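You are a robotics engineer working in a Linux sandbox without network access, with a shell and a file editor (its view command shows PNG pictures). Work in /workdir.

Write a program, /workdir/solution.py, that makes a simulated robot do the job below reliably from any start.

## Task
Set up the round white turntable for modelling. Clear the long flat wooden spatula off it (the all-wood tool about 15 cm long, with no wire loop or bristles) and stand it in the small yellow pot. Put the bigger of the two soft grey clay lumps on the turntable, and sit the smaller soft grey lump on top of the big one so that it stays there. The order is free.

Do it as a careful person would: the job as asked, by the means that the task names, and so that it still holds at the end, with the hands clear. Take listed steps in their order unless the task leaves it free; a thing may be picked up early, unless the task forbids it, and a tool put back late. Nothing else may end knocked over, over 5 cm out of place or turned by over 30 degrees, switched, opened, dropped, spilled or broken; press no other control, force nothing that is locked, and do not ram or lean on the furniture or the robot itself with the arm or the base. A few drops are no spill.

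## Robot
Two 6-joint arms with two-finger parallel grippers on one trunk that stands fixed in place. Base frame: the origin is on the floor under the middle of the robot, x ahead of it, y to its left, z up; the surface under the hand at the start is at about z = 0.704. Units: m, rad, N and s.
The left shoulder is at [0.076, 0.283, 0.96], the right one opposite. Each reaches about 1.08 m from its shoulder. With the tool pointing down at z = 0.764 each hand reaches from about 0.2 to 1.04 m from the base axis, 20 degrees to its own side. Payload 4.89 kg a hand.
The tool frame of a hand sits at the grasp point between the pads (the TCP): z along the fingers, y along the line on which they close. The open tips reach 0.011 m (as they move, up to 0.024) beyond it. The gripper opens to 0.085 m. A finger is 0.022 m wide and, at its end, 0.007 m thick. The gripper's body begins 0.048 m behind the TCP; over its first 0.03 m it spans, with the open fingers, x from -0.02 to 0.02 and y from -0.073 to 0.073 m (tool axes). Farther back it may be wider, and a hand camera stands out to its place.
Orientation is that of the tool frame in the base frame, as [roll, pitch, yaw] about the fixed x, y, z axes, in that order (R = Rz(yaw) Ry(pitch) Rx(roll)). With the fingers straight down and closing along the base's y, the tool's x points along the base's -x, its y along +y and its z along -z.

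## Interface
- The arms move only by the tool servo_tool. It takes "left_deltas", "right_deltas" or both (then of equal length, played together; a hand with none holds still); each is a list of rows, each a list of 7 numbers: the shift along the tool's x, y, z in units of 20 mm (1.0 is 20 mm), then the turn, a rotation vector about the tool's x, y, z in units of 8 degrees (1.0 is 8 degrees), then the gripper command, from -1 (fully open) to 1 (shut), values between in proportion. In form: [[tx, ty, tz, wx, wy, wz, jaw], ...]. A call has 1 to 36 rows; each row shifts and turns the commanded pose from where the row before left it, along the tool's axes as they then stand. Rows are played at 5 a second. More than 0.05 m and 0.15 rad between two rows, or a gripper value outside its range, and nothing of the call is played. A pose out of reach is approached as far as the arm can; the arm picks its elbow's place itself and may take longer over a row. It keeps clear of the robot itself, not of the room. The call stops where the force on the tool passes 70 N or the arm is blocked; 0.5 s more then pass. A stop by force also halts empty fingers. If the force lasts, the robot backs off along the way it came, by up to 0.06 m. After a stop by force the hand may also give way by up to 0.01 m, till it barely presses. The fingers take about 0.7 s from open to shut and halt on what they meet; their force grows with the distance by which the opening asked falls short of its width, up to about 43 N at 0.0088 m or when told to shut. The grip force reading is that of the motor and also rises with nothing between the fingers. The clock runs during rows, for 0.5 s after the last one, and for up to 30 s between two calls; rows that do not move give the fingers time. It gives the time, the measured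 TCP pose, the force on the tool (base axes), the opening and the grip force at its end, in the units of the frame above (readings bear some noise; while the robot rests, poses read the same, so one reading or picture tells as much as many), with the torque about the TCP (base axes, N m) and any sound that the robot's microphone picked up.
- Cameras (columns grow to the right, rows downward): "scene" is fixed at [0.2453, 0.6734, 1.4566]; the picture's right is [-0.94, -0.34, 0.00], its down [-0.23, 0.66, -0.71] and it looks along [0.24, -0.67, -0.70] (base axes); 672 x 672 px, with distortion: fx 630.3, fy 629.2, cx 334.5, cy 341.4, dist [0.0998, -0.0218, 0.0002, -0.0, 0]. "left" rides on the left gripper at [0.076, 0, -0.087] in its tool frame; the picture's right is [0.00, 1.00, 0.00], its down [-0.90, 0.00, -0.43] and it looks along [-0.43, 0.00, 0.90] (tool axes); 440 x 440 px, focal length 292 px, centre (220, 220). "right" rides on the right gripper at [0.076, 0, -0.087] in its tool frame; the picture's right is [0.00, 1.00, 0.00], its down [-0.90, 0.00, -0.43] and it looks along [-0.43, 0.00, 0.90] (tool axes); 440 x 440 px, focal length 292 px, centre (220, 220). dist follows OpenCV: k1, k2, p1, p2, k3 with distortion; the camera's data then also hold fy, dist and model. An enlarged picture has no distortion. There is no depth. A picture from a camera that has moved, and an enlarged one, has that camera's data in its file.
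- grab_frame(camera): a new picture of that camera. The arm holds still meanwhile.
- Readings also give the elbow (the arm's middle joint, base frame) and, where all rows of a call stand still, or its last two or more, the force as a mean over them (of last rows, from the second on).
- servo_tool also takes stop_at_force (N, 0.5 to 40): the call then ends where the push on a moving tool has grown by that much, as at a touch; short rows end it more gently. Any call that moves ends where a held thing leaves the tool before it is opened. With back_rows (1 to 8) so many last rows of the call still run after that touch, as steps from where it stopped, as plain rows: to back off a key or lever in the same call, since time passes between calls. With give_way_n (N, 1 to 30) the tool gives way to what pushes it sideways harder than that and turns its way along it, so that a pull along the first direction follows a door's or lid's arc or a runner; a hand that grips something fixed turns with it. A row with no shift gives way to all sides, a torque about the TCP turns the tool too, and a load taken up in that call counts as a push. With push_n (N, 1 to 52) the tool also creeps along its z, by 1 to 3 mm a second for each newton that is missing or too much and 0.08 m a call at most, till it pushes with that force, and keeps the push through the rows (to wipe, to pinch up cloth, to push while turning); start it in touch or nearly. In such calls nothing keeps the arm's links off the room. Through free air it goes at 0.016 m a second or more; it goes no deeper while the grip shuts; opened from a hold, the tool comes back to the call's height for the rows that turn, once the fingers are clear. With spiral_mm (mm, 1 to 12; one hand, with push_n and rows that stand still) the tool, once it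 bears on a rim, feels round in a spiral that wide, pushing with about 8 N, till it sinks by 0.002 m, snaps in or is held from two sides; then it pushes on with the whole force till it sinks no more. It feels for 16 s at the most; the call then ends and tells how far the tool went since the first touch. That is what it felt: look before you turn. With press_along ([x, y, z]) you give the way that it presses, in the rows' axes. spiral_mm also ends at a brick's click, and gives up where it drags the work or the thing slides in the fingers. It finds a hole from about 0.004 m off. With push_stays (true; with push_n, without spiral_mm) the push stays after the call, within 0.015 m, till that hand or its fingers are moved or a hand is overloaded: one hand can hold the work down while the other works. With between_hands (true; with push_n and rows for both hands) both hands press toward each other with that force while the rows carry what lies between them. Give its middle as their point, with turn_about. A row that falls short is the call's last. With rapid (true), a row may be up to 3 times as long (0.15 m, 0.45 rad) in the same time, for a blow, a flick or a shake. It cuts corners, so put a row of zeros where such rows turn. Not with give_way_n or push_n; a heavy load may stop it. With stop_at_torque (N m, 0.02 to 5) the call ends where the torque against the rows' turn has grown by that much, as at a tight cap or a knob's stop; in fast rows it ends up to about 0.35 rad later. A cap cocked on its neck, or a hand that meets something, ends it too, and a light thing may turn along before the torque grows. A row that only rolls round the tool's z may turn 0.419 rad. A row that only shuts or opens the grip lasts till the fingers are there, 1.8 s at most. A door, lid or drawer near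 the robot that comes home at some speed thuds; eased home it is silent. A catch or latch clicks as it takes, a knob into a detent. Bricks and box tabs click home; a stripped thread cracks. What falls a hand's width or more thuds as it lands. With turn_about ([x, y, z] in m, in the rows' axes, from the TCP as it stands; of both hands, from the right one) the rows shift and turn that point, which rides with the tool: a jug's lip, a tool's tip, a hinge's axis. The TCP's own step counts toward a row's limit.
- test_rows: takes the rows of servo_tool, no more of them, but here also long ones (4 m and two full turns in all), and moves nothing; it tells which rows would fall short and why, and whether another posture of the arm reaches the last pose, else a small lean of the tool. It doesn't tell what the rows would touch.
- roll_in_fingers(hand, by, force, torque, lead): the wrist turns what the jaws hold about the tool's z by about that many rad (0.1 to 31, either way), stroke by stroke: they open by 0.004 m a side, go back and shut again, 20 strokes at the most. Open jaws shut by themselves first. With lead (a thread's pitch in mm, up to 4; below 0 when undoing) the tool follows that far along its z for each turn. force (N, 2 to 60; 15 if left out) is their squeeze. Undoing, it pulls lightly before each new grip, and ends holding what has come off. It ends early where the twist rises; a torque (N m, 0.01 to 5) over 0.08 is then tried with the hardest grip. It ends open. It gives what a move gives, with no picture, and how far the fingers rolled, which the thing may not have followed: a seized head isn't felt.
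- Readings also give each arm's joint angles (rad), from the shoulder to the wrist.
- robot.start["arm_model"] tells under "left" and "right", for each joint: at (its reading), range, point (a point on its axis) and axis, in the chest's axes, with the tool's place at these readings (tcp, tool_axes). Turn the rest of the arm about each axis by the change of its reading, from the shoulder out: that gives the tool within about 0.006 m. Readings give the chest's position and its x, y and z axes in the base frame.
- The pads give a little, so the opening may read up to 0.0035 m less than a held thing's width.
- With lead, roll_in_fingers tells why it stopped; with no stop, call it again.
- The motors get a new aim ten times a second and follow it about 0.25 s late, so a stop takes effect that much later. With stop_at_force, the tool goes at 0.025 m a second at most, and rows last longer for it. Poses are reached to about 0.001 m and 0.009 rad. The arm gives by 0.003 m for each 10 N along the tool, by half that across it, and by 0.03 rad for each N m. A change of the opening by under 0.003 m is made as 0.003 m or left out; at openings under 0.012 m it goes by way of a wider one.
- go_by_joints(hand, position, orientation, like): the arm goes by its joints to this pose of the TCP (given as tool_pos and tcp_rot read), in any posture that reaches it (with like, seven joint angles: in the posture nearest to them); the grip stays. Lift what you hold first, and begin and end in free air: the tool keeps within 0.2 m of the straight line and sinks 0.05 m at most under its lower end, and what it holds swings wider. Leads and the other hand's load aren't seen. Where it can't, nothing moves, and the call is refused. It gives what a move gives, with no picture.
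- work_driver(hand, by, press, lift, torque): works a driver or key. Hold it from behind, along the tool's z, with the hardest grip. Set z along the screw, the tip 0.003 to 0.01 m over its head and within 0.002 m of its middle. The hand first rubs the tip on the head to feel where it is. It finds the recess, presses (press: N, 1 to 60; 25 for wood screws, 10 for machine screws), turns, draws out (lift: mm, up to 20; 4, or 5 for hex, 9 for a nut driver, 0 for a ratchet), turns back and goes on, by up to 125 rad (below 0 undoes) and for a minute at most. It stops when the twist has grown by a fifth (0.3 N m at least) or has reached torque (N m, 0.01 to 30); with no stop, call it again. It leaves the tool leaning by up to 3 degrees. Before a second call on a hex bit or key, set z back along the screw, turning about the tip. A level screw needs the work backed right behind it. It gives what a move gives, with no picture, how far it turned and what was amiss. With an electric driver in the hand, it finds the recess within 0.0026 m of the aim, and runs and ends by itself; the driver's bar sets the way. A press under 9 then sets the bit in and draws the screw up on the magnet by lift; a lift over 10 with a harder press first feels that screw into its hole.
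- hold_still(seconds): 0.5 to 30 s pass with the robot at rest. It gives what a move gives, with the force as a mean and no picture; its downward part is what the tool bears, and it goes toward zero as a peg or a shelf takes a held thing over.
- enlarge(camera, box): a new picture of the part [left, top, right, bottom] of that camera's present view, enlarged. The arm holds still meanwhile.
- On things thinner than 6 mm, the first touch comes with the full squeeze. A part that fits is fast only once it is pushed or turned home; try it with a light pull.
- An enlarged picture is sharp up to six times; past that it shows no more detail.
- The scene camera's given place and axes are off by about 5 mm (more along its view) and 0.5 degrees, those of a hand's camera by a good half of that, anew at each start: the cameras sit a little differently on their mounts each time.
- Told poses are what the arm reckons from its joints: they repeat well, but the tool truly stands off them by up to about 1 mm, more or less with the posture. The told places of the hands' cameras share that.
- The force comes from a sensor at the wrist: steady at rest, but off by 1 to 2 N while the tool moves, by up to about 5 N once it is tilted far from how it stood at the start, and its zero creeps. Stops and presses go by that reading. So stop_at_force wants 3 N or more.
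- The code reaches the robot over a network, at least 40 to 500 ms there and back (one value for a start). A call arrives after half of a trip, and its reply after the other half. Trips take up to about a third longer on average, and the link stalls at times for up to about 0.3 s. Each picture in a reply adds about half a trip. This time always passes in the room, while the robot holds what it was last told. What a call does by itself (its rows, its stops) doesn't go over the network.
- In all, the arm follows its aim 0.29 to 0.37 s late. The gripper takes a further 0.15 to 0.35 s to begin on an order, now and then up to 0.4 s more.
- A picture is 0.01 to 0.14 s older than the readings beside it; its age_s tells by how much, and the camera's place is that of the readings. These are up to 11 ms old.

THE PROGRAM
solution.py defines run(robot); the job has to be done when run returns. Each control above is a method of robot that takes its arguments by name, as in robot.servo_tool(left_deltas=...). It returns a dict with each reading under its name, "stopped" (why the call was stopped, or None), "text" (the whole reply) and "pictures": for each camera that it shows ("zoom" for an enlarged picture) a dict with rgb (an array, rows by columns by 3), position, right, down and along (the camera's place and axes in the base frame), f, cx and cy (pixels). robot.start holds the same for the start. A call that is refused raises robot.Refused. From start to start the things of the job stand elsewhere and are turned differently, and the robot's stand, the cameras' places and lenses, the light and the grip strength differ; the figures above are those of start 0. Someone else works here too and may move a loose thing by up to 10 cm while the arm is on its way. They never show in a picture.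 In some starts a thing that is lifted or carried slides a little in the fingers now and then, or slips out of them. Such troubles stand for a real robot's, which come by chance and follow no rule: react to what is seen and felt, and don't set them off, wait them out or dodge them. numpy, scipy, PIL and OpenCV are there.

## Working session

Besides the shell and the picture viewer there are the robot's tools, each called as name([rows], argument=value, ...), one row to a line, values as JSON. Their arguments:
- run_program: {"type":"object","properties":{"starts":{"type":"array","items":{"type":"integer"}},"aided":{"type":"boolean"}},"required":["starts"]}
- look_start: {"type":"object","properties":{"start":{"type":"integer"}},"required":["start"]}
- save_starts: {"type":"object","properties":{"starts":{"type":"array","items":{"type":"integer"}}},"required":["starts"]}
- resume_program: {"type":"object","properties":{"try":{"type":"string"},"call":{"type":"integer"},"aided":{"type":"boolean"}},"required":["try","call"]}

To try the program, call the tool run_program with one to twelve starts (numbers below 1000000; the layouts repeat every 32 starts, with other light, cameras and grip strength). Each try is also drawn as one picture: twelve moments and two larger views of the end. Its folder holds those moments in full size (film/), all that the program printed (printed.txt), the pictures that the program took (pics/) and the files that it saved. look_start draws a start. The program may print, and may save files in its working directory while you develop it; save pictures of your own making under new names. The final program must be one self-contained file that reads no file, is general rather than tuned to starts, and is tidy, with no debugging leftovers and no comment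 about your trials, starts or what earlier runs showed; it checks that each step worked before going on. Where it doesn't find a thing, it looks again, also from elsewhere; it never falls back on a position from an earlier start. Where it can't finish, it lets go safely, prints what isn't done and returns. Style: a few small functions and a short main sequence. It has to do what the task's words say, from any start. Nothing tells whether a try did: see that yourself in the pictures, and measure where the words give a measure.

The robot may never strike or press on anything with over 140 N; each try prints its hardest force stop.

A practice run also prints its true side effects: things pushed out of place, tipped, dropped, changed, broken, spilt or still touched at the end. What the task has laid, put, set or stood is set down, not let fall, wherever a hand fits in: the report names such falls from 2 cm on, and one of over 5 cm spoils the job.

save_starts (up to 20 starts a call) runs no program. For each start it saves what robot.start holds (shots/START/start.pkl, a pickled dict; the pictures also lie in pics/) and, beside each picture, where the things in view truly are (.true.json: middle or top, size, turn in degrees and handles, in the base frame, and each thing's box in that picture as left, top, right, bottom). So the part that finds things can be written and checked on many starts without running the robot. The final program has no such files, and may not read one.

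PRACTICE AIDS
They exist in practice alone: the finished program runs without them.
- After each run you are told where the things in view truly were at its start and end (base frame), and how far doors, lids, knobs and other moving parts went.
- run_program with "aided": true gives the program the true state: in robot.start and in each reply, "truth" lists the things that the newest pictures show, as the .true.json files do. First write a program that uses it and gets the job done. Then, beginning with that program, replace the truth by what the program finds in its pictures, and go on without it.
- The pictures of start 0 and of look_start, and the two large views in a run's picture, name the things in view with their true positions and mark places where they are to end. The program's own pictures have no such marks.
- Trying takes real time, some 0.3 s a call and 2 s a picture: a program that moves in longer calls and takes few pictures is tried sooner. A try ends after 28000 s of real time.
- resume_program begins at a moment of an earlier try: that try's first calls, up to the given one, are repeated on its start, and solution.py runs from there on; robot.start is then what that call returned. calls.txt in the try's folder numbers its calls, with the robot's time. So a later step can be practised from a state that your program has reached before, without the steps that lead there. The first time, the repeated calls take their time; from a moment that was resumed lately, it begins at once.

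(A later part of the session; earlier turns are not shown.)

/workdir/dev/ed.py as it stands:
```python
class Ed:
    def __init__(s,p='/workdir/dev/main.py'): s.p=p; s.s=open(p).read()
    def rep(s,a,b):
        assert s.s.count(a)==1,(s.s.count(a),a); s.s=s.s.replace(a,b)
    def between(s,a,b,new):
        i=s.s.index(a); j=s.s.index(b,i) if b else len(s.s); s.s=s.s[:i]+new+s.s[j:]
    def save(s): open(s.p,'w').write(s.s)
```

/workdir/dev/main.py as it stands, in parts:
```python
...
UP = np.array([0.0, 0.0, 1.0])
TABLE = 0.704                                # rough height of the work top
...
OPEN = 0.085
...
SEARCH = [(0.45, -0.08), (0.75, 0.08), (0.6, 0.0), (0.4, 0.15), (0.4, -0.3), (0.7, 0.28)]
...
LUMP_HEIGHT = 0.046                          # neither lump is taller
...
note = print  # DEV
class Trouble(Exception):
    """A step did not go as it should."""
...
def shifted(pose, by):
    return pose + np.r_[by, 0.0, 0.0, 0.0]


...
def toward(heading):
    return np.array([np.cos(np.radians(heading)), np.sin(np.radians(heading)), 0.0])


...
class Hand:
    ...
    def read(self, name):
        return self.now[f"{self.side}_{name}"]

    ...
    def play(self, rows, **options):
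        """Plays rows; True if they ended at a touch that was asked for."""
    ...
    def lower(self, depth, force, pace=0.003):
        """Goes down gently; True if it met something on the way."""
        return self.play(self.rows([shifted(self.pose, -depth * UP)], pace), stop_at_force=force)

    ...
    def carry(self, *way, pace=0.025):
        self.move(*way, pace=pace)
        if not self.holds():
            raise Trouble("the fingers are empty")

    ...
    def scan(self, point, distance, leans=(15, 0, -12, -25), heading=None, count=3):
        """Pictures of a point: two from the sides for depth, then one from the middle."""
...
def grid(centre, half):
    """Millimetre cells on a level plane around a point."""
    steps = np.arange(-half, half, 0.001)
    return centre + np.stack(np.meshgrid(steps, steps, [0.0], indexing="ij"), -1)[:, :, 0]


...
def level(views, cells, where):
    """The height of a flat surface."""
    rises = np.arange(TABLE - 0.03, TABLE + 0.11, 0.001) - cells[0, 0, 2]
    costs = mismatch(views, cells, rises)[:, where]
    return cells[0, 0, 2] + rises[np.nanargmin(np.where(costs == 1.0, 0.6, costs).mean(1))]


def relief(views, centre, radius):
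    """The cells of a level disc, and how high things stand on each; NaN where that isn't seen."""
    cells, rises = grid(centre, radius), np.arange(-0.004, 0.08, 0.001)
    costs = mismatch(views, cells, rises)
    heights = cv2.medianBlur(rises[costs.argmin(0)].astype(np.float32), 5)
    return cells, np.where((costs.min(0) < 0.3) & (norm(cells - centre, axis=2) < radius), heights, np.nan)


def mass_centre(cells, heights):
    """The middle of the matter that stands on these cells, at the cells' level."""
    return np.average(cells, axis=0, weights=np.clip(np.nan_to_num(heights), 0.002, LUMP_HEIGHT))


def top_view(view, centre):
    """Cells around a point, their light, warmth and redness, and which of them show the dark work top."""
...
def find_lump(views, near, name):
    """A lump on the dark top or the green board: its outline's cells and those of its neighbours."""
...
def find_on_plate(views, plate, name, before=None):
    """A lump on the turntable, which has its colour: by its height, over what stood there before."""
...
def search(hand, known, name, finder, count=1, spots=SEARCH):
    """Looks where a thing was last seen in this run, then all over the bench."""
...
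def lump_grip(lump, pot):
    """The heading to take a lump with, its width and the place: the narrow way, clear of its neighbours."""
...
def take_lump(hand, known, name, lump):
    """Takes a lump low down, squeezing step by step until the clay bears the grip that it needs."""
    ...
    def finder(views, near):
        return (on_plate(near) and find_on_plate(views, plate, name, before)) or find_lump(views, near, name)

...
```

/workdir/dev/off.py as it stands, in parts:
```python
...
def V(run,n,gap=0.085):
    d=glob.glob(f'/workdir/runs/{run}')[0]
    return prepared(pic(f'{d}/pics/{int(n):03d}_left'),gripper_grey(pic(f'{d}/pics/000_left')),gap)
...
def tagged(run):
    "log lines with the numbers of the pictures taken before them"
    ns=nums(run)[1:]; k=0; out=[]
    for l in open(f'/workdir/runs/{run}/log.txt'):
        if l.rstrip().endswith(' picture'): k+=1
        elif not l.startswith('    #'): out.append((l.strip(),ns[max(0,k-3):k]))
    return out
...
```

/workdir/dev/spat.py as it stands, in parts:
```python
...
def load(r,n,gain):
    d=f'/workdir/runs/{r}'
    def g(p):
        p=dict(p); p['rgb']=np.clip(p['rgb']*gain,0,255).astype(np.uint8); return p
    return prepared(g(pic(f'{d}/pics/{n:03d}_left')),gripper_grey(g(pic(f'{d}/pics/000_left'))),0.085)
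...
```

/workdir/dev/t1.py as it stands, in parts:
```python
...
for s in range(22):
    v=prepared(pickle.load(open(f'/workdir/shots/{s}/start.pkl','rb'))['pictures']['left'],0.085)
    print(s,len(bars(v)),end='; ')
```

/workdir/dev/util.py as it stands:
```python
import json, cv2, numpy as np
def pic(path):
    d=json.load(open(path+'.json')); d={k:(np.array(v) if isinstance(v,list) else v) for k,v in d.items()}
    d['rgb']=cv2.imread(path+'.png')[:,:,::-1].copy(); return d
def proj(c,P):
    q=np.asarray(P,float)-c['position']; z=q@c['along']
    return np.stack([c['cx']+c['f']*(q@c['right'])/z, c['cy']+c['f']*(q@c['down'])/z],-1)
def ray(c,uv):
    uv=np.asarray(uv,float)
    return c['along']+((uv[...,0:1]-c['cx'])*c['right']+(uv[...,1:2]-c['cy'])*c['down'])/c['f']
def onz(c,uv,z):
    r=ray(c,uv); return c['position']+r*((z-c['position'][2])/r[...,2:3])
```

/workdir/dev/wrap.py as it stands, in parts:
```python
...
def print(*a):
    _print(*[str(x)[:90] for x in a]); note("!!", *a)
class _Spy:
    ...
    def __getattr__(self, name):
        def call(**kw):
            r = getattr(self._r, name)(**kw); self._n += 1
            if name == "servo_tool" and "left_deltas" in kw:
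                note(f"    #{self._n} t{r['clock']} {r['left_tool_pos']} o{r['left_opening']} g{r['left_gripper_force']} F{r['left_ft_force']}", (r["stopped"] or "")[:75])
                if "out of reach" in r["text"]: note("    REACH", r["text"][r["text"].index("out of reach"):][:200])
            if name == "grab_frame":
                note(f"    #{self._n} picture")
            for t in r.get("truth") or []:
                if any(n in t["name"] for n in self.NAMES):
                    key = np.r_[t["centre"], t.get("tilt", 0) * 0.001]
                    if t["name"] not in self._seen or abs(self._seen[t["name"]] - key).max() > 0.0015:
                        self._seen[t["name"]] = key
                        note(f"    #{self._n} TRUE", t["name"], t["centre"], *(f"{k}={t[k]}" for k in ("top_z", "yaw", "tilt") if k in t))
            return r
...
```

```bash
cd /workdir/dev && cat > t3.py <<'EOF'
from ed import Ed
e=Ed()
e.between('def mass_centre(','def top_view(','''def body(cells, heights):
    """Of a lump that stands on these cells: its middle by mass, and the cells under its upper half."""
    heights = np.clip(np.nan_to_num(heights), 0.002, LUMP_HEIGHT)
    return {"at": np.average(cells, axis=0, weights=heights), "crown": cells[heights > np.percentile(heights, 90) / 2]}


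''')
e.between('''    if found:
        region = min(found, key=lambda entry: entry[0])[1]''','def find_on_plate(','''    if not found:
        return None
    region = min(found, key=lambda entry: entry[0])[1]
    lump = {"at": np.r_[cells[region].mean(0)[:2], TABLE], "cells": cells[region],
            "others": cells[ndi.binary_opening(things & ~region, iterations=3)]}
    if len(views) > 1:
        close = grid(lump["at"], 0.07)
        floor = level(views, close, norm(close - lump["at"], axis=2) > 0.7 * np.sqrt(region.sum()) * 0.001)
        close, heights = relief(views, np.r_[lump["at"][:2], floor], 0.07)
        inside = KDTree(lump["cells"][:, :2]).query(close[..., :2])[0] < 0.001
        if abs(floor - TABLE) > 0.018 or (heights[inside] > 0.012).mean() < 0.2:
            return None
        lump.update(body(close[inside], heights[inside]))
    return lump


''')
e.rep('''            others = ndi.binary_opening((heights > 0.01) & ~region, iterations=3)
            return {"at": mass_centre(cells[region], heights[region]) + np.median(base[region]) * UP,
                    "cells": cells[region], "others": cells[others], "heights": heights, "region": region}
''','''            others = ndi.binary_opening((heights > 0.01) & ~region, iterations=3)
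            lump = dict(body(cells[region], heights[region]), cells=cells[region], others=cells[others])
            return dict(lump, at=lump["at"] + np.median(base[region]) * UP, heights=heights, region=region)
''')
e.between('def lump_grip(','def take_lump(','''def lump_grip(lump, pot):
    """The heading to take a lump with, its width and the place: between steep flanks, clear of its neighbours."""
    outline, crown, others = (lump[part] - lump["at"] for part in ("cells", "crown", "others"))
    options = []
    for heading in range(-150, 91, 3):
        ahead, across = toward(heading), toward(heading + 90)
        span, upper = (np.r_[0.0, part[abs(part @ ahead) < 0.013] @ across] for part in (outline, crown))
        crowd = ((abs(others @ ahead) < 0.025) & (abs(others @ across) < np.ptp(span) / 2 + 0.035)).sum()
        outermost = lump["at"] + np.array([-0.08 * ahead, 0.06 * across, -0.06 * across])
        room = norm((outermost - pot)[:, :2], axis=1).min()
        flank = max(span.max() - upper.max(), upper.min() - span.min())
        cost = (np.ptp(span) + np.ptp(outline @ across) + flank + 2e-4 * crowd + max(0.0, 0.08 - room)
                + 10 * max(0.0, np.ptp(span) - 0.081) + 2e-5 * abs(heading + 30))
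        options.append((cost, heading, np.ptp(span), lump["at"] + (span.max() + span.min()) / 2 * across))
    note([(o[1], round(o[0] * 1e3)) for o in options[30:56:2]])  # DEV
    return min(options, key=lambda option: option[0])[1:]


''')
e.rep("if hand.lower(0.022, 4):","if hand.lower(0.03, 4):")
e.rep('''    hand.carry(shifted(hand.pose, 0.015 * UP), pace=0.004)
''','''    hand.carry(shifted(hand.pose, 0.015 * UP), pace=0.004)
    hand.carry(shifted(hand.pose, 0.03 * UP), pace=0.01)
''')
e.between('def search(','\n\n# -------','''def search(hand, known, name, finder, count=1, spots=SEARCH):
    """Looks where a thing was last seen in this run, then all over the bench, from two heights."""
    looks = [(known[name], distance) for distance in (0.43, 0.34) if name in known]
    looks += [(np.r_[spot, TABLE + 0.04], distance) for distance in (0.43, 0.34) for spot in spots]
    for spot, distance in looks:
        thing = finder(hand.scan(spot, distance, count=count), spot)
        note("search", name, spot.round(3), distance, thing and thing["at"].round(4))  # DEV
        if thing:
            known[name] = thing["at"]
            return thing
    raise Trouble(f"the {name} was not found")
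''')
e.save()
EOF
python3 t3.py
cat > t2.py <<'EOF'
from off import *
for f in sorted(glob.glob('/workdir/runs/01[56]*/log.txt')):
    r=f.split('/')[-2]
    if r=='016_start2': continue
    for nm in ('big','small'):
        l,ns=[(l,n) for l,n in tagged(r) if l.startswith('locate '+nm)][0]
        vs=[V(r,n) for n in ns]
        at=np.array([float(x) for x in l[l.index('[')+1:l.index(']')].split()])
        lump=find_lump(vs,at,nm+' lump')
        M.note=(lambda *a:print('   ',' '.join(f'{h}:{c}' for h,c in a[0]))) if nm=='big' else (lambda *a:0)
        hd,w,g=lump_grip(lump,at+[0,-0.237+(0.118 if nm=='small' else 0),0]+(np.array([-0.03,0,0]) if nm=='small' else 0))
        print(r,nm,hd,round(w,4),end=' ' if nm=='big' else '\n')
EOF
python3 t2.py
```

```text
    -60:169 -54:162 -48:166 -42:169 -36:175 -30:182 -24:184 -18:185 -12:186 -6:186 0:184 6:188 12:186
015_start14 big -54 0.077 015_start14 small -60 0.0399
    -60:171 -54:165 -48:167 -42:172 -36:178 -30:183 -24:185 -18:186 -12:188 -6:188 0:185 6:188 12:187
015_start21 big -54 0.0778 015_start21 small -90 0.04
    -60:170 -54:164 -48:166 -42:173 -36:177 -30:179 -24:182 -18:183 -12:183 -6:183 0:185 6:188 12:189
015_start3 big -54 0.0773 015_start3 small -63 0.0398
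    -60:169 -54:164 -48:167 -42:171 -36:178 -30:180 -24:183 -18:184 -12:185 -6:185 0:184 6:186 12:185
015_start8 big -54 0.0772 015_start8 small -54 0.0398
    -60:184 -54:167 -48:169 -42:171 -36:179 -30:182 -24:185 -18:188 -12:193 -6:191 0:191 6:194 12:198
016_start12 big -51 0.0785 016_start12 small -63 0.0412
    -60:173 -54:167 -48:170 -42:174 -36:180 -30:189 -24:198 -18:195 -12:189 -6:188 0:188 6:192 12:202
016_start13 big -54 0.0792 016_start13 small -96 0.0418
    -60:170 -54:165 -48:166 -42:169 -36:174 -30:177 -24:181 -18:183 -12:185 -6:186 0:186 6:189 12:188
016_start15 big -51 0.0768 016_start15 small -60 0.0398
    -60:179 -54:168 -48:170 -42:174 -36:182 -30:186 -24:193 -18:191 -12:189 -6:189 0:188 6:191 12:197
016_start16 big -54 0.079 016_start16 small -51 0.0406
    -60:172 -54:166 -48:169 -42:173 -36:180 -30:185 -24:187 -18:188 -12:188 -6:187 0:184 6:187 12:187
016_start20 big -54 0.0778 016_start20 small -60 0.04
    -60:178 -54:168 -48:170 -42:174 -36:179 -30:185 -24:187 -18:187 -12:188 -6:188 0:188 6:191 12:192
016_start6 big -54 0.0786 016_start6 small -90 0.041
    -60:188 -54:168 -48:171 -42:174 -36:181 -30:184 -24:192 -18:190 -12:189 -6:188 0:186 6:190 12:194
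016_start7 big -54 0.079 016_start7 small -108 0.0421
```

```bash
cd /workdir/dev && sed -i '/note(\[(o\[1\], round/d' main.py && cat > inj.py <<'EOF'
# ---- dev injection
_PLAN = __PLAN__
_S = {"step": None, "n": 0, "todo": []}
_achieve, _carry, _run2 = achieve, Hand.carry, run
def achieve(hand, known, name, step):
    _S.update(step=name, n=0)
    for job in list(_S["todo"]):
        if job[0] == "stale" and job[1] == name:
            _S["todo"].remove(job); known[job[2]] = known[job[2]] + np.array(job[3]); note("INJECT", job)
    return _achieve(hand, known, name, step)
def _icarry(self, *way, pace=0.025):
    _S["n"] += 1
    for job in list(_S["todo"]):
        if job[0] == "drop" and job[1] == _S["step"] and job[2] == _S["n"]:
            _S["todo"].remove(job); note("INJECT", job)
            rows = self.rows(way, pace); self.play(rows[:max(1, int(job[3] * len(rows)))])
            for gap in (min(OPEN, self.read("opening") + 0.025), self.gap):
                self.now = self.robot.servo_tool(left_deltas=[[0.0] * 6 + [1 - 2 * gap / OPEN]])
            raise Trouble("the held thing left the tool")
    _carry(self, *way, pace=pace)
Hand.carry = _icarry
def run(robot):
    key = min(_PLAN, key=lambda k: norm(np.array(k) - robot.start["left_tool_pos"]))
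    _S["todo"] = list(_PLAN[key])
    _run2(robot)
EOF
cat > mkinj.py <<'EOF'
import pickle,sys
plan=eval(open('/workdir/dev/plan.py').read())
P={tuple(pickle.load(open(f'/workdir/shots/{s}/start.pkl','rb'))['left_tool_pos']):j for s,j in plan.items()}
assert len(P)==len(plan)
d='/workdir/dev/'
open('/workdir/solution.py','w').write(open(d+'main.py').read()+open(d+'wrap.py').read()+open(d+'inj.py').read().replace('__PLAN__',repr(P)))
print(list(plan))
EOF
cat > plan.py <<'EOF'
{2:[('drop','small lump',5,0.9)],
 13:[('drop','big lump',3,0.45),('stale','spatula','pot',(0.05,0.06,0))],
 15:[('drop','spatula',2,0.25),('stale','big lump','big lump',(0.02,0.09,0))],
 20:[('drop','spatula',2,0.65),('drop','small lump',3,0.5)],
 0:[('drop','spatula',3,0.9),('drop','big lump',3,0.8)],
 5:[('drop','spatula',2,0.45),('drop','small lump',6,0.6)]}
EOF
python3 mkinj.py; python3 -c "import ast;ast.parse(open('/workdir/solution.py').read())"
```

```text
[2, 13, 15, 20, 0, 5]
```

run_program(starts=[2,13,15,20,0,5], aided=true)

```text
start 2: the program ran to its end; ended at 245 s after 172 calls; force stops 0; side effects: none; picture: runs/020_start2/film.png
truly, at the start (base frame, m): wooden modelling spatula middle [0.709, 0.18, 0.783], turned -22.0 degrees; pinch pot top [0.395, -0.24, 0.709], turned -90.0 degrees; big clay lump middle [0.394, -0.003, 0.715]; middle of the turntable top [0.728, 0.097, 0.78], turned -90.0 degrees; small clay lump middle [0.425, -0.121, 0.714]; frosted can cap middle [0.744, -0.396, 0.901], turned -90.0 degrees; varnish spray button middle [0.744, -0.396, 0.902], slid to -0.0 (shut 0.0, open 0.003); dark purple paint cap middle [0.685, -0.33, 0.845], turned -90.0 degrees; neon pink paint cap middle [0.741, -0.296, 0.858], turned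 -90.0 degrees; neon yellow paint cap middle [0.622, -0.417, 0.854], turned -90.0 degrees; fixative spray button middle [0.662, -0.494, 0.902], slid to -0.0 (shut 0.0, open 0.003); glue cap middle [0.698, -0.268, 0.825], turned -90.0 degrees; crimson paint cap middle [0.59, -0.493, 0.894], turned -90.0 degrees; gloss varnish spray middle [0.744, -0.396, 0.814], turned -90.0 degrees; dark purple paint bottle middle [0.685, -0.33, 0.794], turned -90.0 degrees; empty milk carton middle [0.824, -0.44, 0.862], turned -97.0 degrees
truly, at the end (base frame, m): wooden modelling spatula middle [0.391, -0.275, 0.783], turned 75.0 degrees; pinch pot top [0.396, -0.247, 0.709], turned -92.0 degrees; big clay lump middle [0.729, 0.097, 0.792]; middle of the turntable top [0.728, 0.097, 0.78], turned -89.0 degrees; small clay lump middle [0.719, 0.097, 0.822]; yellow pinch pot middle [0.396, -0.247, 0.734], turned -92.0 degrees; crimson paint cap middle [0.59, -0.493, 0.894], turned -90.0 degrees; white tissue ball middle [0.595, -0.292, 0.77], turned -90.0 degrees; lime pencil middle [0.665, -0.21, 0.803], turned 0.0 degrees; blue paint tube middle [0.59, -0.356, 0.813], turned -98.0 degrees; black pastel box middle [0.648, -0.263, 0.77], turned -78.0 degrees; fixative spray button middle [0.662, -0.494, 0.902], slid to -0.0 (shut 0.0, open 0.003); glue cap middle [0.698, -0.268, 0.825], turned -90.0 degrees; brown jar lid middle [0.534, -0.693, 0.772], turned -90.0 degrees; blue tube's cap middle [0.59, -0.356, 0.752], turned -98.0 degrees; dark purple paint cap middle [0.685, -0.33, 0.845], turned -90.0 degrees
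truly, parts that move: varnish spray button slides from 0 (shut) to 3 (open) mm: -0 at the start, -0 to -0 on the way, -0 at the end; fixative spray button slides from 0 (shut) to 3 (open) mm: -0 at the start, -0 to -0 on the way, -0 at the end; turntable plate turns from 0 (shut) to 360 (open) degrees: -0 at the start, -0.3 to 0.8 on the way, 0.8 at the end
small lump: the held thing left the tool
The spatula is in its place.
The big lump is in its place.
The small lump is in its place.

start 13: the program ran to its end; ended at 251 s after 193 calls; force stops 0; side effects: none; picture: runs/020_start13/film.png
truly, at the start (base frame, m): wooden modelling spatula middle [0.694, 0.049, 0.783], turned 152.0 degrees; pinch pot top [0.395, -0.24, 0.709], turned -90.0 degrees; big clay lump middle [0.394, -0.003, 0.715]; middle of the turntable top [0.728, 0.097, 0.78], turned -90.0 degrees; small clay lump middle [0.425, -0.121, 0.714]; neon yellow paint cap middle [0.622, -0.417, 0.854], turned -90.0 degrees; dark purple paint cap middle [0.685, -0.33, 0.845], turned -90.0 degrees; blue paint tube middle [0.59, -0.356, 0.813], turned -98.0 degrees; crimson paint cap middle [0.59, -0.493, 0.894], turned -90.0 degrees; frosted can cap middle [0.744, -0.396, 0.901], turned -90.0 degrees; varnish spray button middle [0.744, -0.396, 0.902], slid to -0.0 (shut 0.0, open 0.003); neon yellow paint bottle middle [0.622, -0.417, 0.8], turned -90.0 degrees; glue cap middle [0.698, -0.268, 0.825], turned -90.0 degrees; neon pink paint cap middle [0.741, -0.296, 0.858], turned -90.0 degrees; white tissue ball middle [0.595, -0.292, 0.77], turned -90.0 degrees; dark purple paint bottle middle [0.685, -0.33, 0.794], turned -90.0 degrees
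truly, at the end (base frame, m): wooden modelling spatula middle [0.389, -0.272, 0.783], turned -100.0 degrees; pinch pot top [0.393, -0.244, 0.709], turned -88.0 degrees; big clay lump middle [0.731, 0.093, 0.796]; middle of the turntable top [0.728, 0.097, 0.78], turned -90.0 degrees; small clay lump middle [0.725, 0.092, 0.83]; yellow pinch pot middle [0.393, -0.244, 0.734], turned -88.0 degrees; crimson paint cap middle [0.59, -0.493, 0.894], turned -90.0 degrees; white tissue ball middle [0.595, -0.292, 0.77], turned -90.0 degrees; lime pencil middle [0.665, -0.21, 0.803], turned 0.0 degrees; blue paint tube middle [0.59, -0.356, 0.813], turned -98.0 degrees; black pastel box middle [0.648, -0.263, 0.77], turned -78.0 degrees; fixative spray button middle [0.662, -0.494, 0.902], slid to -0.0 (shut 0.0, open 0.003); glue cap middle [0.698, -0.268, 0.825], turned -90.0 degrees; brown jar lid middle [0.534, -0.693, 0.772], turned -90.0 degrees; blue tube's cap middle [0.59, -0.356, 0.752], turned -98.0 degrees; dark purple paint cap middle [0.685, -0.33, 0.845], turned -90.0 degrees
truly, parts that move: varnish spray button slides from 0 (shut) to 3 (open) mm: -0 at the start, -0 to -0 on the way, -0 at the end; turntable plate turns from 0 (shut) to 360 (open) degrees: -0 at the start, -0 to 0.4 on the way, 0.4 at the end; fixative spray button slides from 0 (shut) to 3 (open) mm: -0 at the start, -0 to -0 on the way, -0 at the end
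big lump: the held thing left the tool
The spatula is in its place.
The big lump is in its place.
The small lump is in its place.

start 15: the program ran to its end; ended at 252 s after 187 calls; force stops 0; side effects: none; picture: runs/020_start15/film.png
truly, at the start (base frame, m): wooden modelling spatula middle [0.797, 0.113, 0.783], turned 87.0 degrees; pinch pot top [0.445, -0.24, 0.709], turned -90.0 degrees; big clay lump middle [0.444, -0.003, 0.715]; middle of the turntable top [0.778, 0.097, 0.78], turned -90.0 degrees; small clay lump middle [0.475, -0.121, 0.714]; crimson paint cap middle [0.64, -0.493, 0.894], turned -90.0 degrees; neon yellow paint cap middle [0.672, -0.417, 0.854], turned -90.0 degrees; fixative spray button middle [0.712, -0.494, 0.902], slid to -0.0 (shut 0.0, open 0.003); frosted can cap middle [0.794, -0.396, 0.901], turned -90.0 degrees; varnish spray button middle [0.794, -0.396, 0.902], slid to -0.0 (shut 0.0, open 0.003); dark purple paint cap middle [0.735, -0.33, 0.845], turned -90.0 degrees; blue paint tube middle [0.64, -0.356, 0.813], turned -98.0 degrees; neon yellow paint bottle middle [0.672, -0.417, 0.8], turned -90.0 degrees; neon pink paint cap middle [0.791, -0.296, 0.858], turned -90.0 degrees; crimson paint bottle middle [0.64, -0.493, 0.821], turned -90.0 degrees; glue cap middle [0.748, -0.268, 0.825], turned -90.0 degrees
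truly, at the end (base frame, m): wooden modelling spatula middle [0.437, -0.267, 0.768], turned -110.0 degrees; pinch pot top [0.444, -0.241, 0.709], turned -88.0 degrees; big clay lump middle [0.781, 0.096, 0.795]; middle of the turntable top [0.778, 0.097, 0.78], turned -87.0 degrees; small clay lump middle [0.779, 0.092, 0.828]; yellow pinch pot middle [0.444, -0.241, 0.734], turned -88.0 degrees; white tissue ball middle [0.645, -0.292, 0.77], turned -90.0 degrees; lime pencil middle [0.715, -0.21, 0.803], turned 0.0 degrees; blue paint tube middle [0.64, -0.356, 0.813], turned -98.0 degrees; crimson paint cap middle [0.64, -0.493, 0.894], turned -90.0 degrees; black pastel box middle [0.698, -0.263, 0.77], turned -78.0 degrees; glue cap middle [0.748, -0.268, 0.825], turned -90.0 degrees; blue tube's cap middle [0.64, -0.356, 0.752], turned -98.0 degrees; dark purple paint cap middle [0.735, -0.33, 0.845], turned -90.0 degrees; neon yellow paint cap middle [0.672, -0.417, 0.854], turned -90.0 degrees; brown jar lid middle [0.584, -0.693, 0.772], turned -90.0 degrees
truly, parts that move: fixative spray button slides from 0 (shut) to 3 (open) mm: -0 at the start, -0 to -0 on the way, -0 at the end; varnish spray button slides from 0 (shut) to 3 (open) mm: -0 at the start, -0 to -0 on the way, -0 at the end; turntable plate turns from 0 (shut) to 360 (open) degrees: -0 at the start, -0.3 to 2.7 on the way, 2.7 at the end
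spatula: the held thing left the tool
The spatula is in its place.
The big lump is in its place.
The small lump is in its place.

start 20: the program ran to its end; ended at 303 s after 191 calls; force stops 0; side effects: none; picture: runs/020_start20/film.png
truly, at the start (base frame, m): wooden modelling spatula middle [0.793, 0.077, 0.783], turned 150.0 degrees; big clay lump middle [0.394, -0.003, 0.715]; middle of the turntable top [0.728, 0.097, 0.78], turned -90.0 degrees; small clay lump middle [0.425, -0.121, 0.714]; dark purple paint cap middle [0.685, -0.33, 0.845], turned -90.0 degrees; glue cap middle [0.698, -0.268, 0.825], turned -90.0 degrees; lime pencil middle [0.665, -0.21, 0.803], turned 0.0 degrees; neon pink paint cap middle [0.741, -0.296, 0.858], turned -90.0 degrees; turntable plate middle [0.728, 0.097, 0.772], turned to -0.0 degrees (shut 0.0, open 360.0); dry clay scrap middle [0.689, 0.302, 0.778], turned -14.0 degrees; dry clay scrap middle [0.675, 0.305, 0.772], turned -115.0 degrees; blue paint tube middle [0.59, -0.356, 0.813], turned -98.0 degrees; dry clay scrap middle [0.702, 0.303, 0.771], turned -58.0 degrees; flat wooden stick middle [0.701, 0.329, 0.788], turned 22.0 degrees; black pastel box middle [0.648, -0.263, 0.77], turned -78.0 degrees; dry clay scrap middle [0.66, 0.323, 0.773], turned -155.0 degrees
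truly, at the end (base frame, m): wooden modelling spatula middle [0.388, -0.267, 0.768], turned -107.0 degrees; big clay lump middle [0.729, 0.097, 0.793]; middle of the turntable top [0.728, 0.097, 0.78], turned -90.0 degrees; small clay lump middle [0.727, 0.094, 0.825]; yellow pinch pot middle [0.395, -0.24, 0.734], turned -90.0 degrees; crimson paint cap middle [0.59, -0.493, 0.894], turned -90.0 degrees; white tissue ball middle [0.595, -0.292, 0.77], turned -90.0 degrees; lime pencil middle [0.665, -0.21, 0.803], turned 0.0 degrees; blue paint tube middle [0.59, -0.356, 0.813], turned -98.0 degrees; fixative spray button middle [0.662, -0.494, 0.902], slid to -0.0 (shut 0.0, open 0.003); black pastel box middle [0.648, -0.263, 0.77], turned -78.0 degrees; glue cap middle [0.698, -0.268, 0.825], turned -90.0 degrees; brown jar lid middle [0.534, -0.693, 0.772], turned -90.0 degrees; blue tube's cap middle [0.59, -0.356, 0.752], turned -98.0 degrees; dark purple paint cap middle [0.685, -0.33, 0.845], turned -90.0 degrees; crimson paint bottle middle [0.59, -0.493, 0.821], turned -90.0 degrees
truly, parts that move: turntable plate turns from 0 (shut) to 360 (open) degrees: -0 at the start, -0.2 to -0 on the way, -0.2 at the end; fixative spray button slides from 0 (shut) to 3 (open) mm: -0 at the start, -0 to -0 on the way, -0 at the end
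spatula: the held thing left the tool
small lump: the held thing left the tool
The spatula is in its place.
The big lump is in its place.
The small lump is in its place.

start 0: the program ran to its end; ended at 375 s after 230 calls; force stops 0; side effects: none; picture: runs/020_start0/film.png
truly, at the start (base frame, m): wooden modelling spatula middle [0.673, 0.165, 0.783], turned 68.0 degrees; pinch pot top [0.395, -0.19, 0.709], turned -90.0 degrees; big clay lump middle [0.394, 0.047, 0.715]; middle of the turntable top [0.728, 0.147, 0.78], turned -90.0 degrees; small clay lump middle [0.425, -0.071, 0.714]; frosted can cap middle [0.744, -0.346, 0.901], turned -90.0 degrees; varnish spray button middle [0.744, -0.346, 0.902], slid to -0.0 (shut 0.0, open 0.003); neon pink paint cap middle [0.741, -0.246, 0.858], turned -90.0 degrees; dark purple paint cap middle [0.685, -0.28, 0.845], turned -90.0 degrees; glue cap middle [0.698, -0.218, 0.825], turned -90.0 degrees; neon yellow paint cap middle [0.622, -0.367, 0.854], turned -90.0 degrees; flat wooden stick middle [0.701, 0.379, 0.788], turned 22.0 degrees; lime pencil middle [0.665, -0.16, 0.803], turned 0.0 degrees; dark purple paint bottle middle [0.685, -0.28, 0.794], turned -90.0 degrees; blue paint tube middle [0.59, -0.306, 0.813], turned -98.0 degrees; neon pink paint bottle middle [0.741, -0.246, 0.801], turned -90.0 degrees
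truly, at the end (base frame, m): wooden modelling spatula middle [0.389, -0.221, 0.783], turned 85.0 degrees; pinch pot top [0.393, -0.192, 0.709], turned -87.0 degrees; big clay lump middle [0.728, 0.148, 0.794]; middle of the turntable top [0.728, 0.147, 0.78], turned -80.0 degrees; small clay lump middle [0.725, 0.145, 0.826]; yellow pinch pot middle [0.393, -0.192, 0.734], turned -87.0 degrees; crimson paint cap middle [0.59, -0.443, 0.894], turned -90.0 degrees; white tissue ball middle [0.595, -0.242, 0.77], turned -90.0 degrees; lime pencil middle [0.665, -0.16, 0.803], turned 0.0 degrees; blue paint tube middle [0.59, -0.306, 0.813], turned -98.0 degrees; black pastel box middle [0.648, -0.213, 0.77], turned -78.0 degrees; brown jar lid middle [0.534, -0.643, 0.772], turned -90.0 degrees; glue cap middle [0.698, -0.218, 0.825], turned -90.0 degrees; blue tube's cap middle [0.59, -0.306, 0.752], turned -98.0 degrees; dark purple paint cap middle [0.685, -0.28, 0.845], turned -90.0 degrees; fixative spray button middle [0.662, -0.444, 0.902], slid to -0.0 (shut 0.0, open 0.003)
truly, parts that move: varnish spray button slides from 0 (shut) to 3 (open) mm: -0 at the start, -0 to -0 on the way, -0 at the end; turntable plate turns from 0 (shut) to 360 (open) degrees: -0 at the start, -0.2 to 10.4 on the way, 10.3 at the end; fixative spray button slides from 0 (shut) to 3 (open) mm: -0 at the start, -0 to -0 on the way, -0 at the end; mist bottle button slides from 0 (shut) to 6 (open) mm: -0 at the start, -0 to -0 on the way, -0 at the end
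spatula: the held thing left the tool
big lump: the held thing left the tool
big lump: stopped in row 4 (left hand): the held thing left the tool; the commanded pose i
The spatula is in its place.
The big lump is in its place.
The small lump is in its place.

start 5: the program ran to its end; ended at 1305 s after 1294 calls; force stops 0; side effects: none; picture: runs/020_start5/film.png
truly, at the start (base frame, m): wooden modelling spatula middle [0.804, -0.015, 0.783], turned -162.0 degrees; pinch pot top [0.445, -0.29, 0.709], turned -90.0 degrees; big clay lump middle [0.444, -0.053, 0.715]; middle of the turntable top [0.778, 0.047, 0.78], turned -90.0 degrees; small clay lump middle [0.475, -0.171, 0.714]; dry clay scrap middle [0.71, 0.273, 0.773], turned -155.0 degrees; dry clay scrap middle [0.725, 0.255, 0.772], turned -115.0 degrees; dry clay scrap middle [0.739, 0.252, 0.778], turned -14.0 degrees; dry clay scrap middle [0.71, 0.291, 0.777], turned 135.0 degrees; flat wooden stick middle [0.751, 0.279, 0.788], turned 22.0 degrees; dry clay scrap middle [0.718, 0.265, 0.762], turned -148.0 degrees; dry clay scrap middle [0.736, 0.283, 0.774], turned -61.0 degrees; dry clay scrap middle [0.752, 0.253, 0.771], turned -58.0 degrees; dry clay scrap middle [0.738, 0.255, 0.762], turned -90.0 degrees; dry clay scrap middle [0.713, 0.286, 0.762], turned 163.0 degrees; dry clay scrap middle [0.716, 0.299, 0.769], turned 132.0 degrees
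truly, at the end (base frame, m): wooden modelling spatula middle [0.597, -0.05, 0.707], turned -86.0 degrees; pinch pot top [0.445, -0.29, 0.709], turned -90.0 degrees; big clay lump middle [0.779, 0.045, 0.794]; middle of the turntable top [0.778, 0.047, 0.78], turned -89.0 degrees; small clay lump middle [0.911, -0.088, 0.739]; dry clay scrap middle [0.725, 0.255, 0.772], turned -115.0 degrees; turntable plate middle [0.778, 0.047, 0.772], turned to 0.6 degrees (shut 0.0, open 360.0); dry clay scrap middle [0.71, 0.273, 0.773], turned -155.0 degrees; dry clay scrap middle [0.739, 0.252, 0.778], turned -14.0 degrees; dry clay scrap middle [0.71, 0.291, 0.777], turned 135.0 degrees; dry clay scrap middle [0.738, 0.255, 0.762], turned -90.0 degrees; dry clay scrap middle [0.752, 0.253, 0.771], turned -58.0 degrees; flat wooden stick middle [0.751, 0.279, 0.788], turned 22.0 degrees; dry clay scrap middle [0.736, 0.283, 0.774], turned -61.0 degrees; dry clay scrap middle [0.733, 0.301, 0.777], turned 108.0 degrees; crimson paint cap middle [0.64, -0.543, 0.894], turned -90.0 degrees
truly, parts that move: fixative spray button slides from 0 (shut) to 3 (open) mm: -0 at the start, -0 to -0 on the way, -0 at the end; turntable plate turns from 0 (shut) to 360 (open) degrees: -0 at the start, -0.2 to 0.9 on the way, 0.6 at the end; mist bottle button slides from 0 (shut) to 6 (open) mm: -0 at the start, -0 to -0 on the way, -0 at the end
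spatula: the held thing left the tool
spatula: the fingers missed the spatula
spatula: the fingers missed the spatula
spatula: the fingers missed the spatula
spatula: the fingers missed the spatula
spatula: the fingers missed the spatula
spatula: the fingers missed the spatula
spatula: the fingers missed the spatula
small lump: the held thing left the tool
small lump: the small lump was not found
small lump: the small lump was not found
small lump: the small lump was not found
small lump: the small lump was not found
small lump: the small lump was not found
small lump: the small lump was not found
small lump: the small lump was not found
spatula: the fingers missed the spatula
spatula: the fingers missed the spatula
spatula: the fingers missed the spatula
spatula: the fingers missed the spatula
spatula: the fingers missed the spatula
spatula: the fingers missed the spatula
spatula: the fingers missed the spatula
spatula: the fingers missed the spatula
Not done: the spatula is not in its place.
The big lump is in its place.
Not done: the small lump is not in its place.
```

```bash
cd /workdir && sed -n '/INJECT/,$p' runs/020_start5/log.txt | grep -v picture | sed 's/  */ /g' | cut -c1-140 | head -26; dev/lg 020_start5 | sed -n "/INJECT ('drop', 'small/,\$p" | head -12; echo; dev/lg 020_start2 | sed -n '/INJECT/,$p' | head -12;  echo; dev/lg 020_start0 | sed -n '/INJECT/,$p' | grep -v "^search\|again\|over pot" | head -48
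```

```text
INJECT ('drop', 'spatula', 2, 0.45)
 #38 t49.0 [0.6491, -0.088, 0.8895] o0.0128 g36.4 F[0.6, 0.5, -0.1] 
 #38 TRUE wooden modelling spatula [0.662, -0.076, 0.861] yaw=-141.0 tilt=13
 #39 t50.5 [0.6493, -0.0879, 0.8895] o0.0384 g0.1 F[0.5, 0.3, 0.5] 
 #39 TRUE wooden modelling spatula [0.6, -0.05, 0.707] yaw=-88.0 tilt=177
 #40 t52.0 [0.6493, -0.0879, 0.8895] o0.0 g26.7 F[0.7, 0.4, 0.6] 
 #40 TRUE wooden modelling spatula [0.597, -0.05, 0.707] yaw=-86.0 tilt=180
!! spatula: the held thing left the tool
 #41 t53.5 [0.6493, -0.0879, 0.8895] o0.0299 g0.1 F[0.9, 0.3, 0.2] 
 #42 t54.9 [0.6489, -0.0878, 0.9337] o0.0299 g0.1 F[0.3, 0.2, -0.9] 
 #43 t57.6 [0.5504, 0.1002, 0.9735] o0.0852 g0.1 F[-0.2, 0.2, -0.2] 
 #46 t60.1 [0.5413, -0.0925, 1.0715] o0.0852 g0.0 F[-0.1, 0.8, -0.1] 
 #48 t61.8 [0.6384, 0.0192, 1.0732] o0.0852 g0.0 F[-0.4, 0.2, 0.0] 
 #50 t63.4 [0.6217, -0.0652, 1.0714] o0.0852 g0.1 F[-0.1, 0.7, 0.1] 
search spatula [ 0.649 -0.088 0.744] 0.43 [ 0.5963 -0.0509 0.7093]
spatula [[0.5921, 0.0207, 0.7101], [0.6005, -0.1225, 0.7085]] [ 5.9500e-01 -3.0000e-02 7.3300e-01 -8.6627e+01 -2.5000e+01 0.0000e+00]
 #53 t67.9 [0.5937, -0.0019, 0.7958] o0.0452 g0.0 F[-1.4, -0.5, -0.7] 
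 #55 t71.4 [0.5954, -0.0303, 0.7468] o0.0284 g0.1 F[-1.2, -0.6, -0.6] 
 #56 t72.6 [0.5953, -0.0306, 0.7442] o0.0284 g0.0 F[-1.3, -0.7, -0.8] stopped in row 3 (left hand): the force on the tool changed by as much
 #57 t73.5 [0.5954, -0.0303, 0.7451] o0.0284 g0.1 F[-1.3, -0.6, -0.6] 
 #58 t75.0 [0.5954, -0.0302, 0.7451] o0.0 g27.0 F[-1.4, -0.3, -0.5] 
!! spatula: the fingers missed the spatula
 #59 t76.3 [0.5954, -0.0302, 0.7451] o0.0299 g0.1 F[-1.4, -0.5, -1.1] 
 #60 t79.0 [0.5964, -0.0301, 0.9337] o0.0299 g0.0 F[-0.9, -0.6, -1.3] 
 #61 t81.5 [0.5511, 0.0998, 0.9742] o0.0852 g0.0 F[0.0, 0.2, -0.4] 
 #63 t83.9 [0.5544, -0.1123, 1.0467] o0.0852 g0.0 F[-0.1, 1.4, -0.3] 
INJECT ('drop', 'small lump', 6, 0.6)
 #240 T small lump [0.798, 0.031, 0.875] top_z=0.892
 #241 T small lump [0.911, -0.088, 0.739] top_z=0.752
!! small lump: the held thing left the tool
locate small lump None
search small lump [0.799 0.031 0.744] 0.43 None
search small lump [0.799 0.031 0.744] 0.34 None
search small lump [ 0.45 -0.08 0.744] 0.43 None
search small lump [0.75 0.08 0.744] 0.43 [0.8846 0.0455 0.783 ]
locate small lump None
search small lump [0.885 0.045 0.783] 0.43 [0.8836 0.0597 0.783 ]
locate small lump None

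INJECT ('drop', 'small lump', 5, 0.9)
 #127 T small lump [0.791, 0.077, 0.879] top_z=0.895
 #128 T small lump [0.795, 0.08, 0.791] top_z=0.806
!! small lump: the held thing left the tool
locate small lump [0.7991 0.0797 0.786 ]
take small lump 0 0.038 [0.7991 0.0794 0.786 ]
 #146 T small lump [0.795, 0.08, 0.806] top_z=0.822
 #147 T small lump [0.795, 0.08, 0.836] top_z=0.853
 #149 T small lump [0.761, 0.044, 0.878] top_z=0.894
 #151 T small lump [0.787, 0.095, 0.879] top_z=0.895
 #153 T small lump [0.789, 0.062, 0.879] top_z=0.895
seat [0.7228 0.0944 0.818 ] [0.7294 0.0896 0.787 ] 2963

INJECT ('drop', 'spatula', 3, 0.9)
 #40 T spatula [0.375, -0.188, 0.87] yaw=-100.0 tilt=79
 #41 T spatula [0.329, -0.216, 0.711] yaw=-97.0 tilt=175
 #42 T spatula [0.297, -0.212, 0.707] yaw=-95.0 tilt=180
!! spatula: the held thing left the tool
stands? ([[0.304, -0.139, 0.707], [0.289, -0.287, 0.71]], False)
stands? ([[0.303, -0.141, 0.708], [0.289, -0.29, 0.706]], False)
spatula [[0.3028, -0.1504, 0.7059], [0.2894, -0.2864, 0.7113]] [ 0.298 -0.198 0.732 -95.599 -25. 0. ]
 #88 T spatula [0.296, -0.212, 0.737] yaw=-95.0 tilt=180
 #89 T spatula [0.329, -0.131, 0.862] yaw=81.0 tilt=140
pot [ 0.395 -0.1893 0.704 ]
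in hand [144 329] [24.874 0.094] [ 0. 0. -0. -0.3] 0.36
 #91 T spatula [0.391, -0.204, 0.858] yaw=86.0 tilt=100
 #93 T spatula [0.391, -0.204, 0.807] yaw=86.0 tilt=100
 #94 T spatula [0.391, -0.204, 0.783] yaw=85.0 tilt=100
 #96 T spatula [0.388, -0.222, 0.785] yaw=85.0 tilt=101
 #96 T yellow pinch pot [0.393, -0.192, 0.735] yaw=-87.0 tilt=1
 #98 T spatula [0.388, -0.221, 0.783] yaw=85.0 tilt=100
stands? ([[0.39, -0.214, 0.775], [0.389, -0.232, 0.858]], True)
locate big lump [0.392 0.046 0.706]
take big lump -54 0.0784 [0.3931 0.0468 0.706 ]
 #132 T big lump [0.394, 0.047, 0.717] top_z=0.738
 #136 T big lump [0.395, 0.047, 0.719] top_z=0.74
 #137 T big lump [0.394, 0.047, 0.733] top_z=0.755
 #138 T big lump [0.394, 0.047, 0.763] top_z=0.785
INJECT ('drop', 'big lump', 3, 0.8)
 #139 T big lump [0.664, 0.127, 0.81] top_z=0.833
 #140 T big lump [0.664, 0.129, 0.794] top_z=0.815
!! big lump: the held thing left the tool
 #142 T big lump [0.671, 0.114, 0.794] top_z=0.815
!! big lump: stopped in row 4 (left hand): the held thing left the tool; the commanded pose is now the measured one
locate big lump [0.6722 0.1119 0.782 ]
take big lump -42 0.0574 [0.6715 0.1111 0.782 ]
 #166 T big lump [0.671, 0.114, 0.807] top_z=0.829
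 #167 T big lump [0.671, 0.114, 0.837] top_z=0.859
 #168 T big lump [0.728, 0.148, 0.811] top_z=0.832
 #169 T big lump [0.728, 0.148, 0.795] top_z=0.817
locate big lump [0.7297 0.1477 0.783 ]
locate small lump [ 0.4257 -0.0714 0.706 ]
take small lump -57 0.0397 [ 0.4255 -0.0715 0.706 ]
 #203 T small lump [0.425, -0.071, 0.716] top_z=0.733
 #204 T small lump [0.425, -0.071, 0.73] top_z=0.747
 #205 T small lump [0.425, -0.071, 0.76] top_z=0.777
 #207 T small lump [0.77, 0.098, 0.877] top_z=0.894
 #209 T small lump [0.79, 0.154, 0.876] top_z=0.892
 #211 T small lump [0.797, 0.12, 0.876] top_z=0.893
seat [0.7249 0.145 0.816 ] [0.7297 0.1457 0.783 ] 3255
 #213 T small lump [0.724, 0.145, 0.844] top_z=0.86
```

```bash
cd /workdir/dev && cat > t2.py <<'EOF'
from off import *
r='020_start5'
T=tagged(r)
i=[k for k,(l,n) in enumerate(T) if 'missed' in l][0]
j=[k for k,(l,n) in enumerate(T) if l.startswith('search small') and k>[q for q,(l,n) in enumerate(T) if "'small lump', 6" in l][0]][0]
ns=[T[i][1][-2],T[i][1][-1],T[j][1][-1]]
cv2.imwrite('v.png',np.hstack([V(r,n)['rgb'][:,:,::-1] for n in ns]))
EOF
python3 t2.py
```

```text
(no output)
```

View /workdir/dev/v.png

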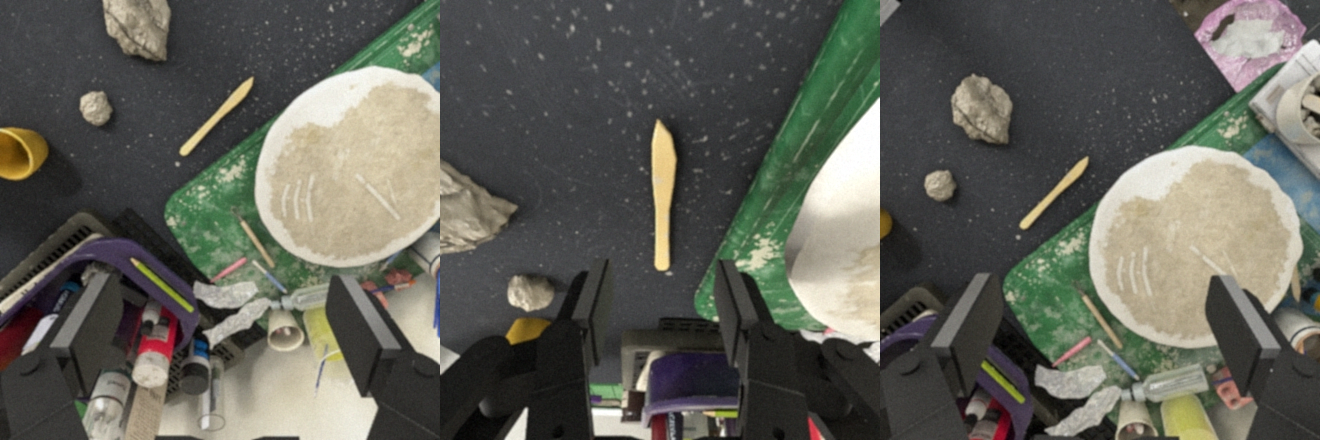

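```bash
cd /workdir && cat > dev/rel <<'EOF'
#!/bin/sh
for r in "$@"; do echo "$r: $(tac runs/$r/log.txt | sed '/^in hand/q' | tac | sed '/^stands/q' | grep "TRUE\|^in hand" | sed 's/.*TRUE //; s/wooden modelling spatula/S/; s/yellow pinch pot/P/; s/yaw=//; s/tilt=//; s/\[0\./[./g; s/ 0\./ ./g; s/-0\./-./g; s/in hand [^]]*] \([^]]*]\).*/\1/' | sed '2,3d' | tr '\n' ';')"; done
EOF
chmod +x dev/rel; dev/rel 020_start2 020_start13 020_start15 020_start20 020_start0; tac runs/020_start20/log.txt | sed '/^in hand/q' | tac | sed '/^stands/q' | sed 's/  */ /g' | cut -c1-100 | sed -n 8,18p;  tac runs/020_start15/log.txt | sed '/^in hand/q' | tac | sed '/^stands/q' | sed 's/  */ /g' | cut -c1-100 | sed -n 8,18p
```

```text
020_start2: [24.697  .1  ];S [.394, -.256, .784] 73.0 82;S [.391, -.274, .785] 74.0 81;P [.396, -.247, .734] -92.0 0;S [.391, -.275, .783] 75.0 79;
020_start13: [25.066  .097];S [.393, -.255, .783] -99.0 80;S [.389, -.273, .785] -99.0 80;P [.393, -.244, .735] -88.0 1;S [.389, -.272, .783] -99.0 80;
020_start15: [32.14   .093];S [.443, -.253, .783] -103.0 78;S [.44, -.271, .784] -103.0 77;S [.437, -.267, .768] -110.0 50;
020_start20: [26.121  .096];S [.393, -.252, .783] -104.0 78;S [.389, -.271, .784] -103.0 78;P [.394, -.241, .735] -90.0 3;P [.395, -.241, .735] -90.0 1;S [.388, -.267, .768] -107.0 50;
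020_start0: [24.874  .094];S [.391, -.204, .783] 85.0 100;S [.388, -.222, .785] 85.0 101;P [.393, -.192, .735] -87.0 1;S [.388, -.221, .783] 85.0 100;
 #64 t109.4 [0.3965, -0.2343, 0.8102] o0.0123 g32.4 F[1.0, -1.7, 1.8] stopped in row 13 (left hand):
 #64 TRUE wooden modelling spatula [0.393, -0.252, 0.783] yaw=-104.0 tilt=78
 #65 picture
over pot 325 1.1908225
 #66 t111.9 [0.3926, -0.2531, 0.8111] o0.0123 g32.0 F[0.8, -0.9, 0.2] 
 #66 TRUE wooden modelling spatula [0.389, -0.271, 0.784] yaw=-103.0 tilt=78
 #66 TRUE yellow pinch pot [0.394, -0.241, 0.735] yaw=-90.0 tilt=3
 #67 t113.1 [0.3935, -0.2516, 0.8112] o0.0123 g31.7 F[0.8, -1.1, 0.2] 
 #67 TRUE yellow pinch pot [0.395, -0.241, 0.735] yaw=-90.0 tilt=1
 #68 t115.4 [0.3935, -0.2516, 0.8102] o0.0123 g31.8 F[0.4, -1.4, 1.2] stopped in row 8 (left hand): 
 #69 t117.0 [0.3935, -0.2517, 0.8102] o0.0196 g0.1 F[0.6, -1.2, 0.4] 
 #65 t93.7 [0.4459, -0.2356, 0.8141] o0.0126 g26.6 F[1.2, 0.6, 2.2] stopped in row 10 (left hand): t
 #65 TRUE wooden modelling spatula [0.443, -0.253, 0.783] yaw=-103.0 tilt=78
 #66 picture
over pot 310 1.6232617
 #67 t95.7 [0.4432, -0.2541, 0.8157] o0.0126 g26.3 F[1.1, 1.2, 1.7] 
 #67 TRUE wooden modelling spatula [0.44, -0.271, 0.784] yaw=-103.0 tilt=77
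 #68 t96.7 [0.4425, -0.2531, 0.8157] o0.0126 g27.2 F[1.6, 0.8, 1.4] 
 #69 t98.9 [0.4428, -0.2529, 0.8142] o0.0126 g26.9 F[1.5, 0.8, 2.8] stopped in row 8 (left hand): th
 #70 t100.3 [0.4428, -0.2529, 0.8142] o0.0196 g0.2 F[1.4, 0.8, 1.5] 
 #70 TRUE wooden modelling spatula [0.437, -0.267, 0.768] yaw=-110.0 tilt=50
 #71 t101.9 [0.4428, -0.2529, 0.8142] o0.0455 g0.0 F[1.4, 0.8, 1.7] 
```

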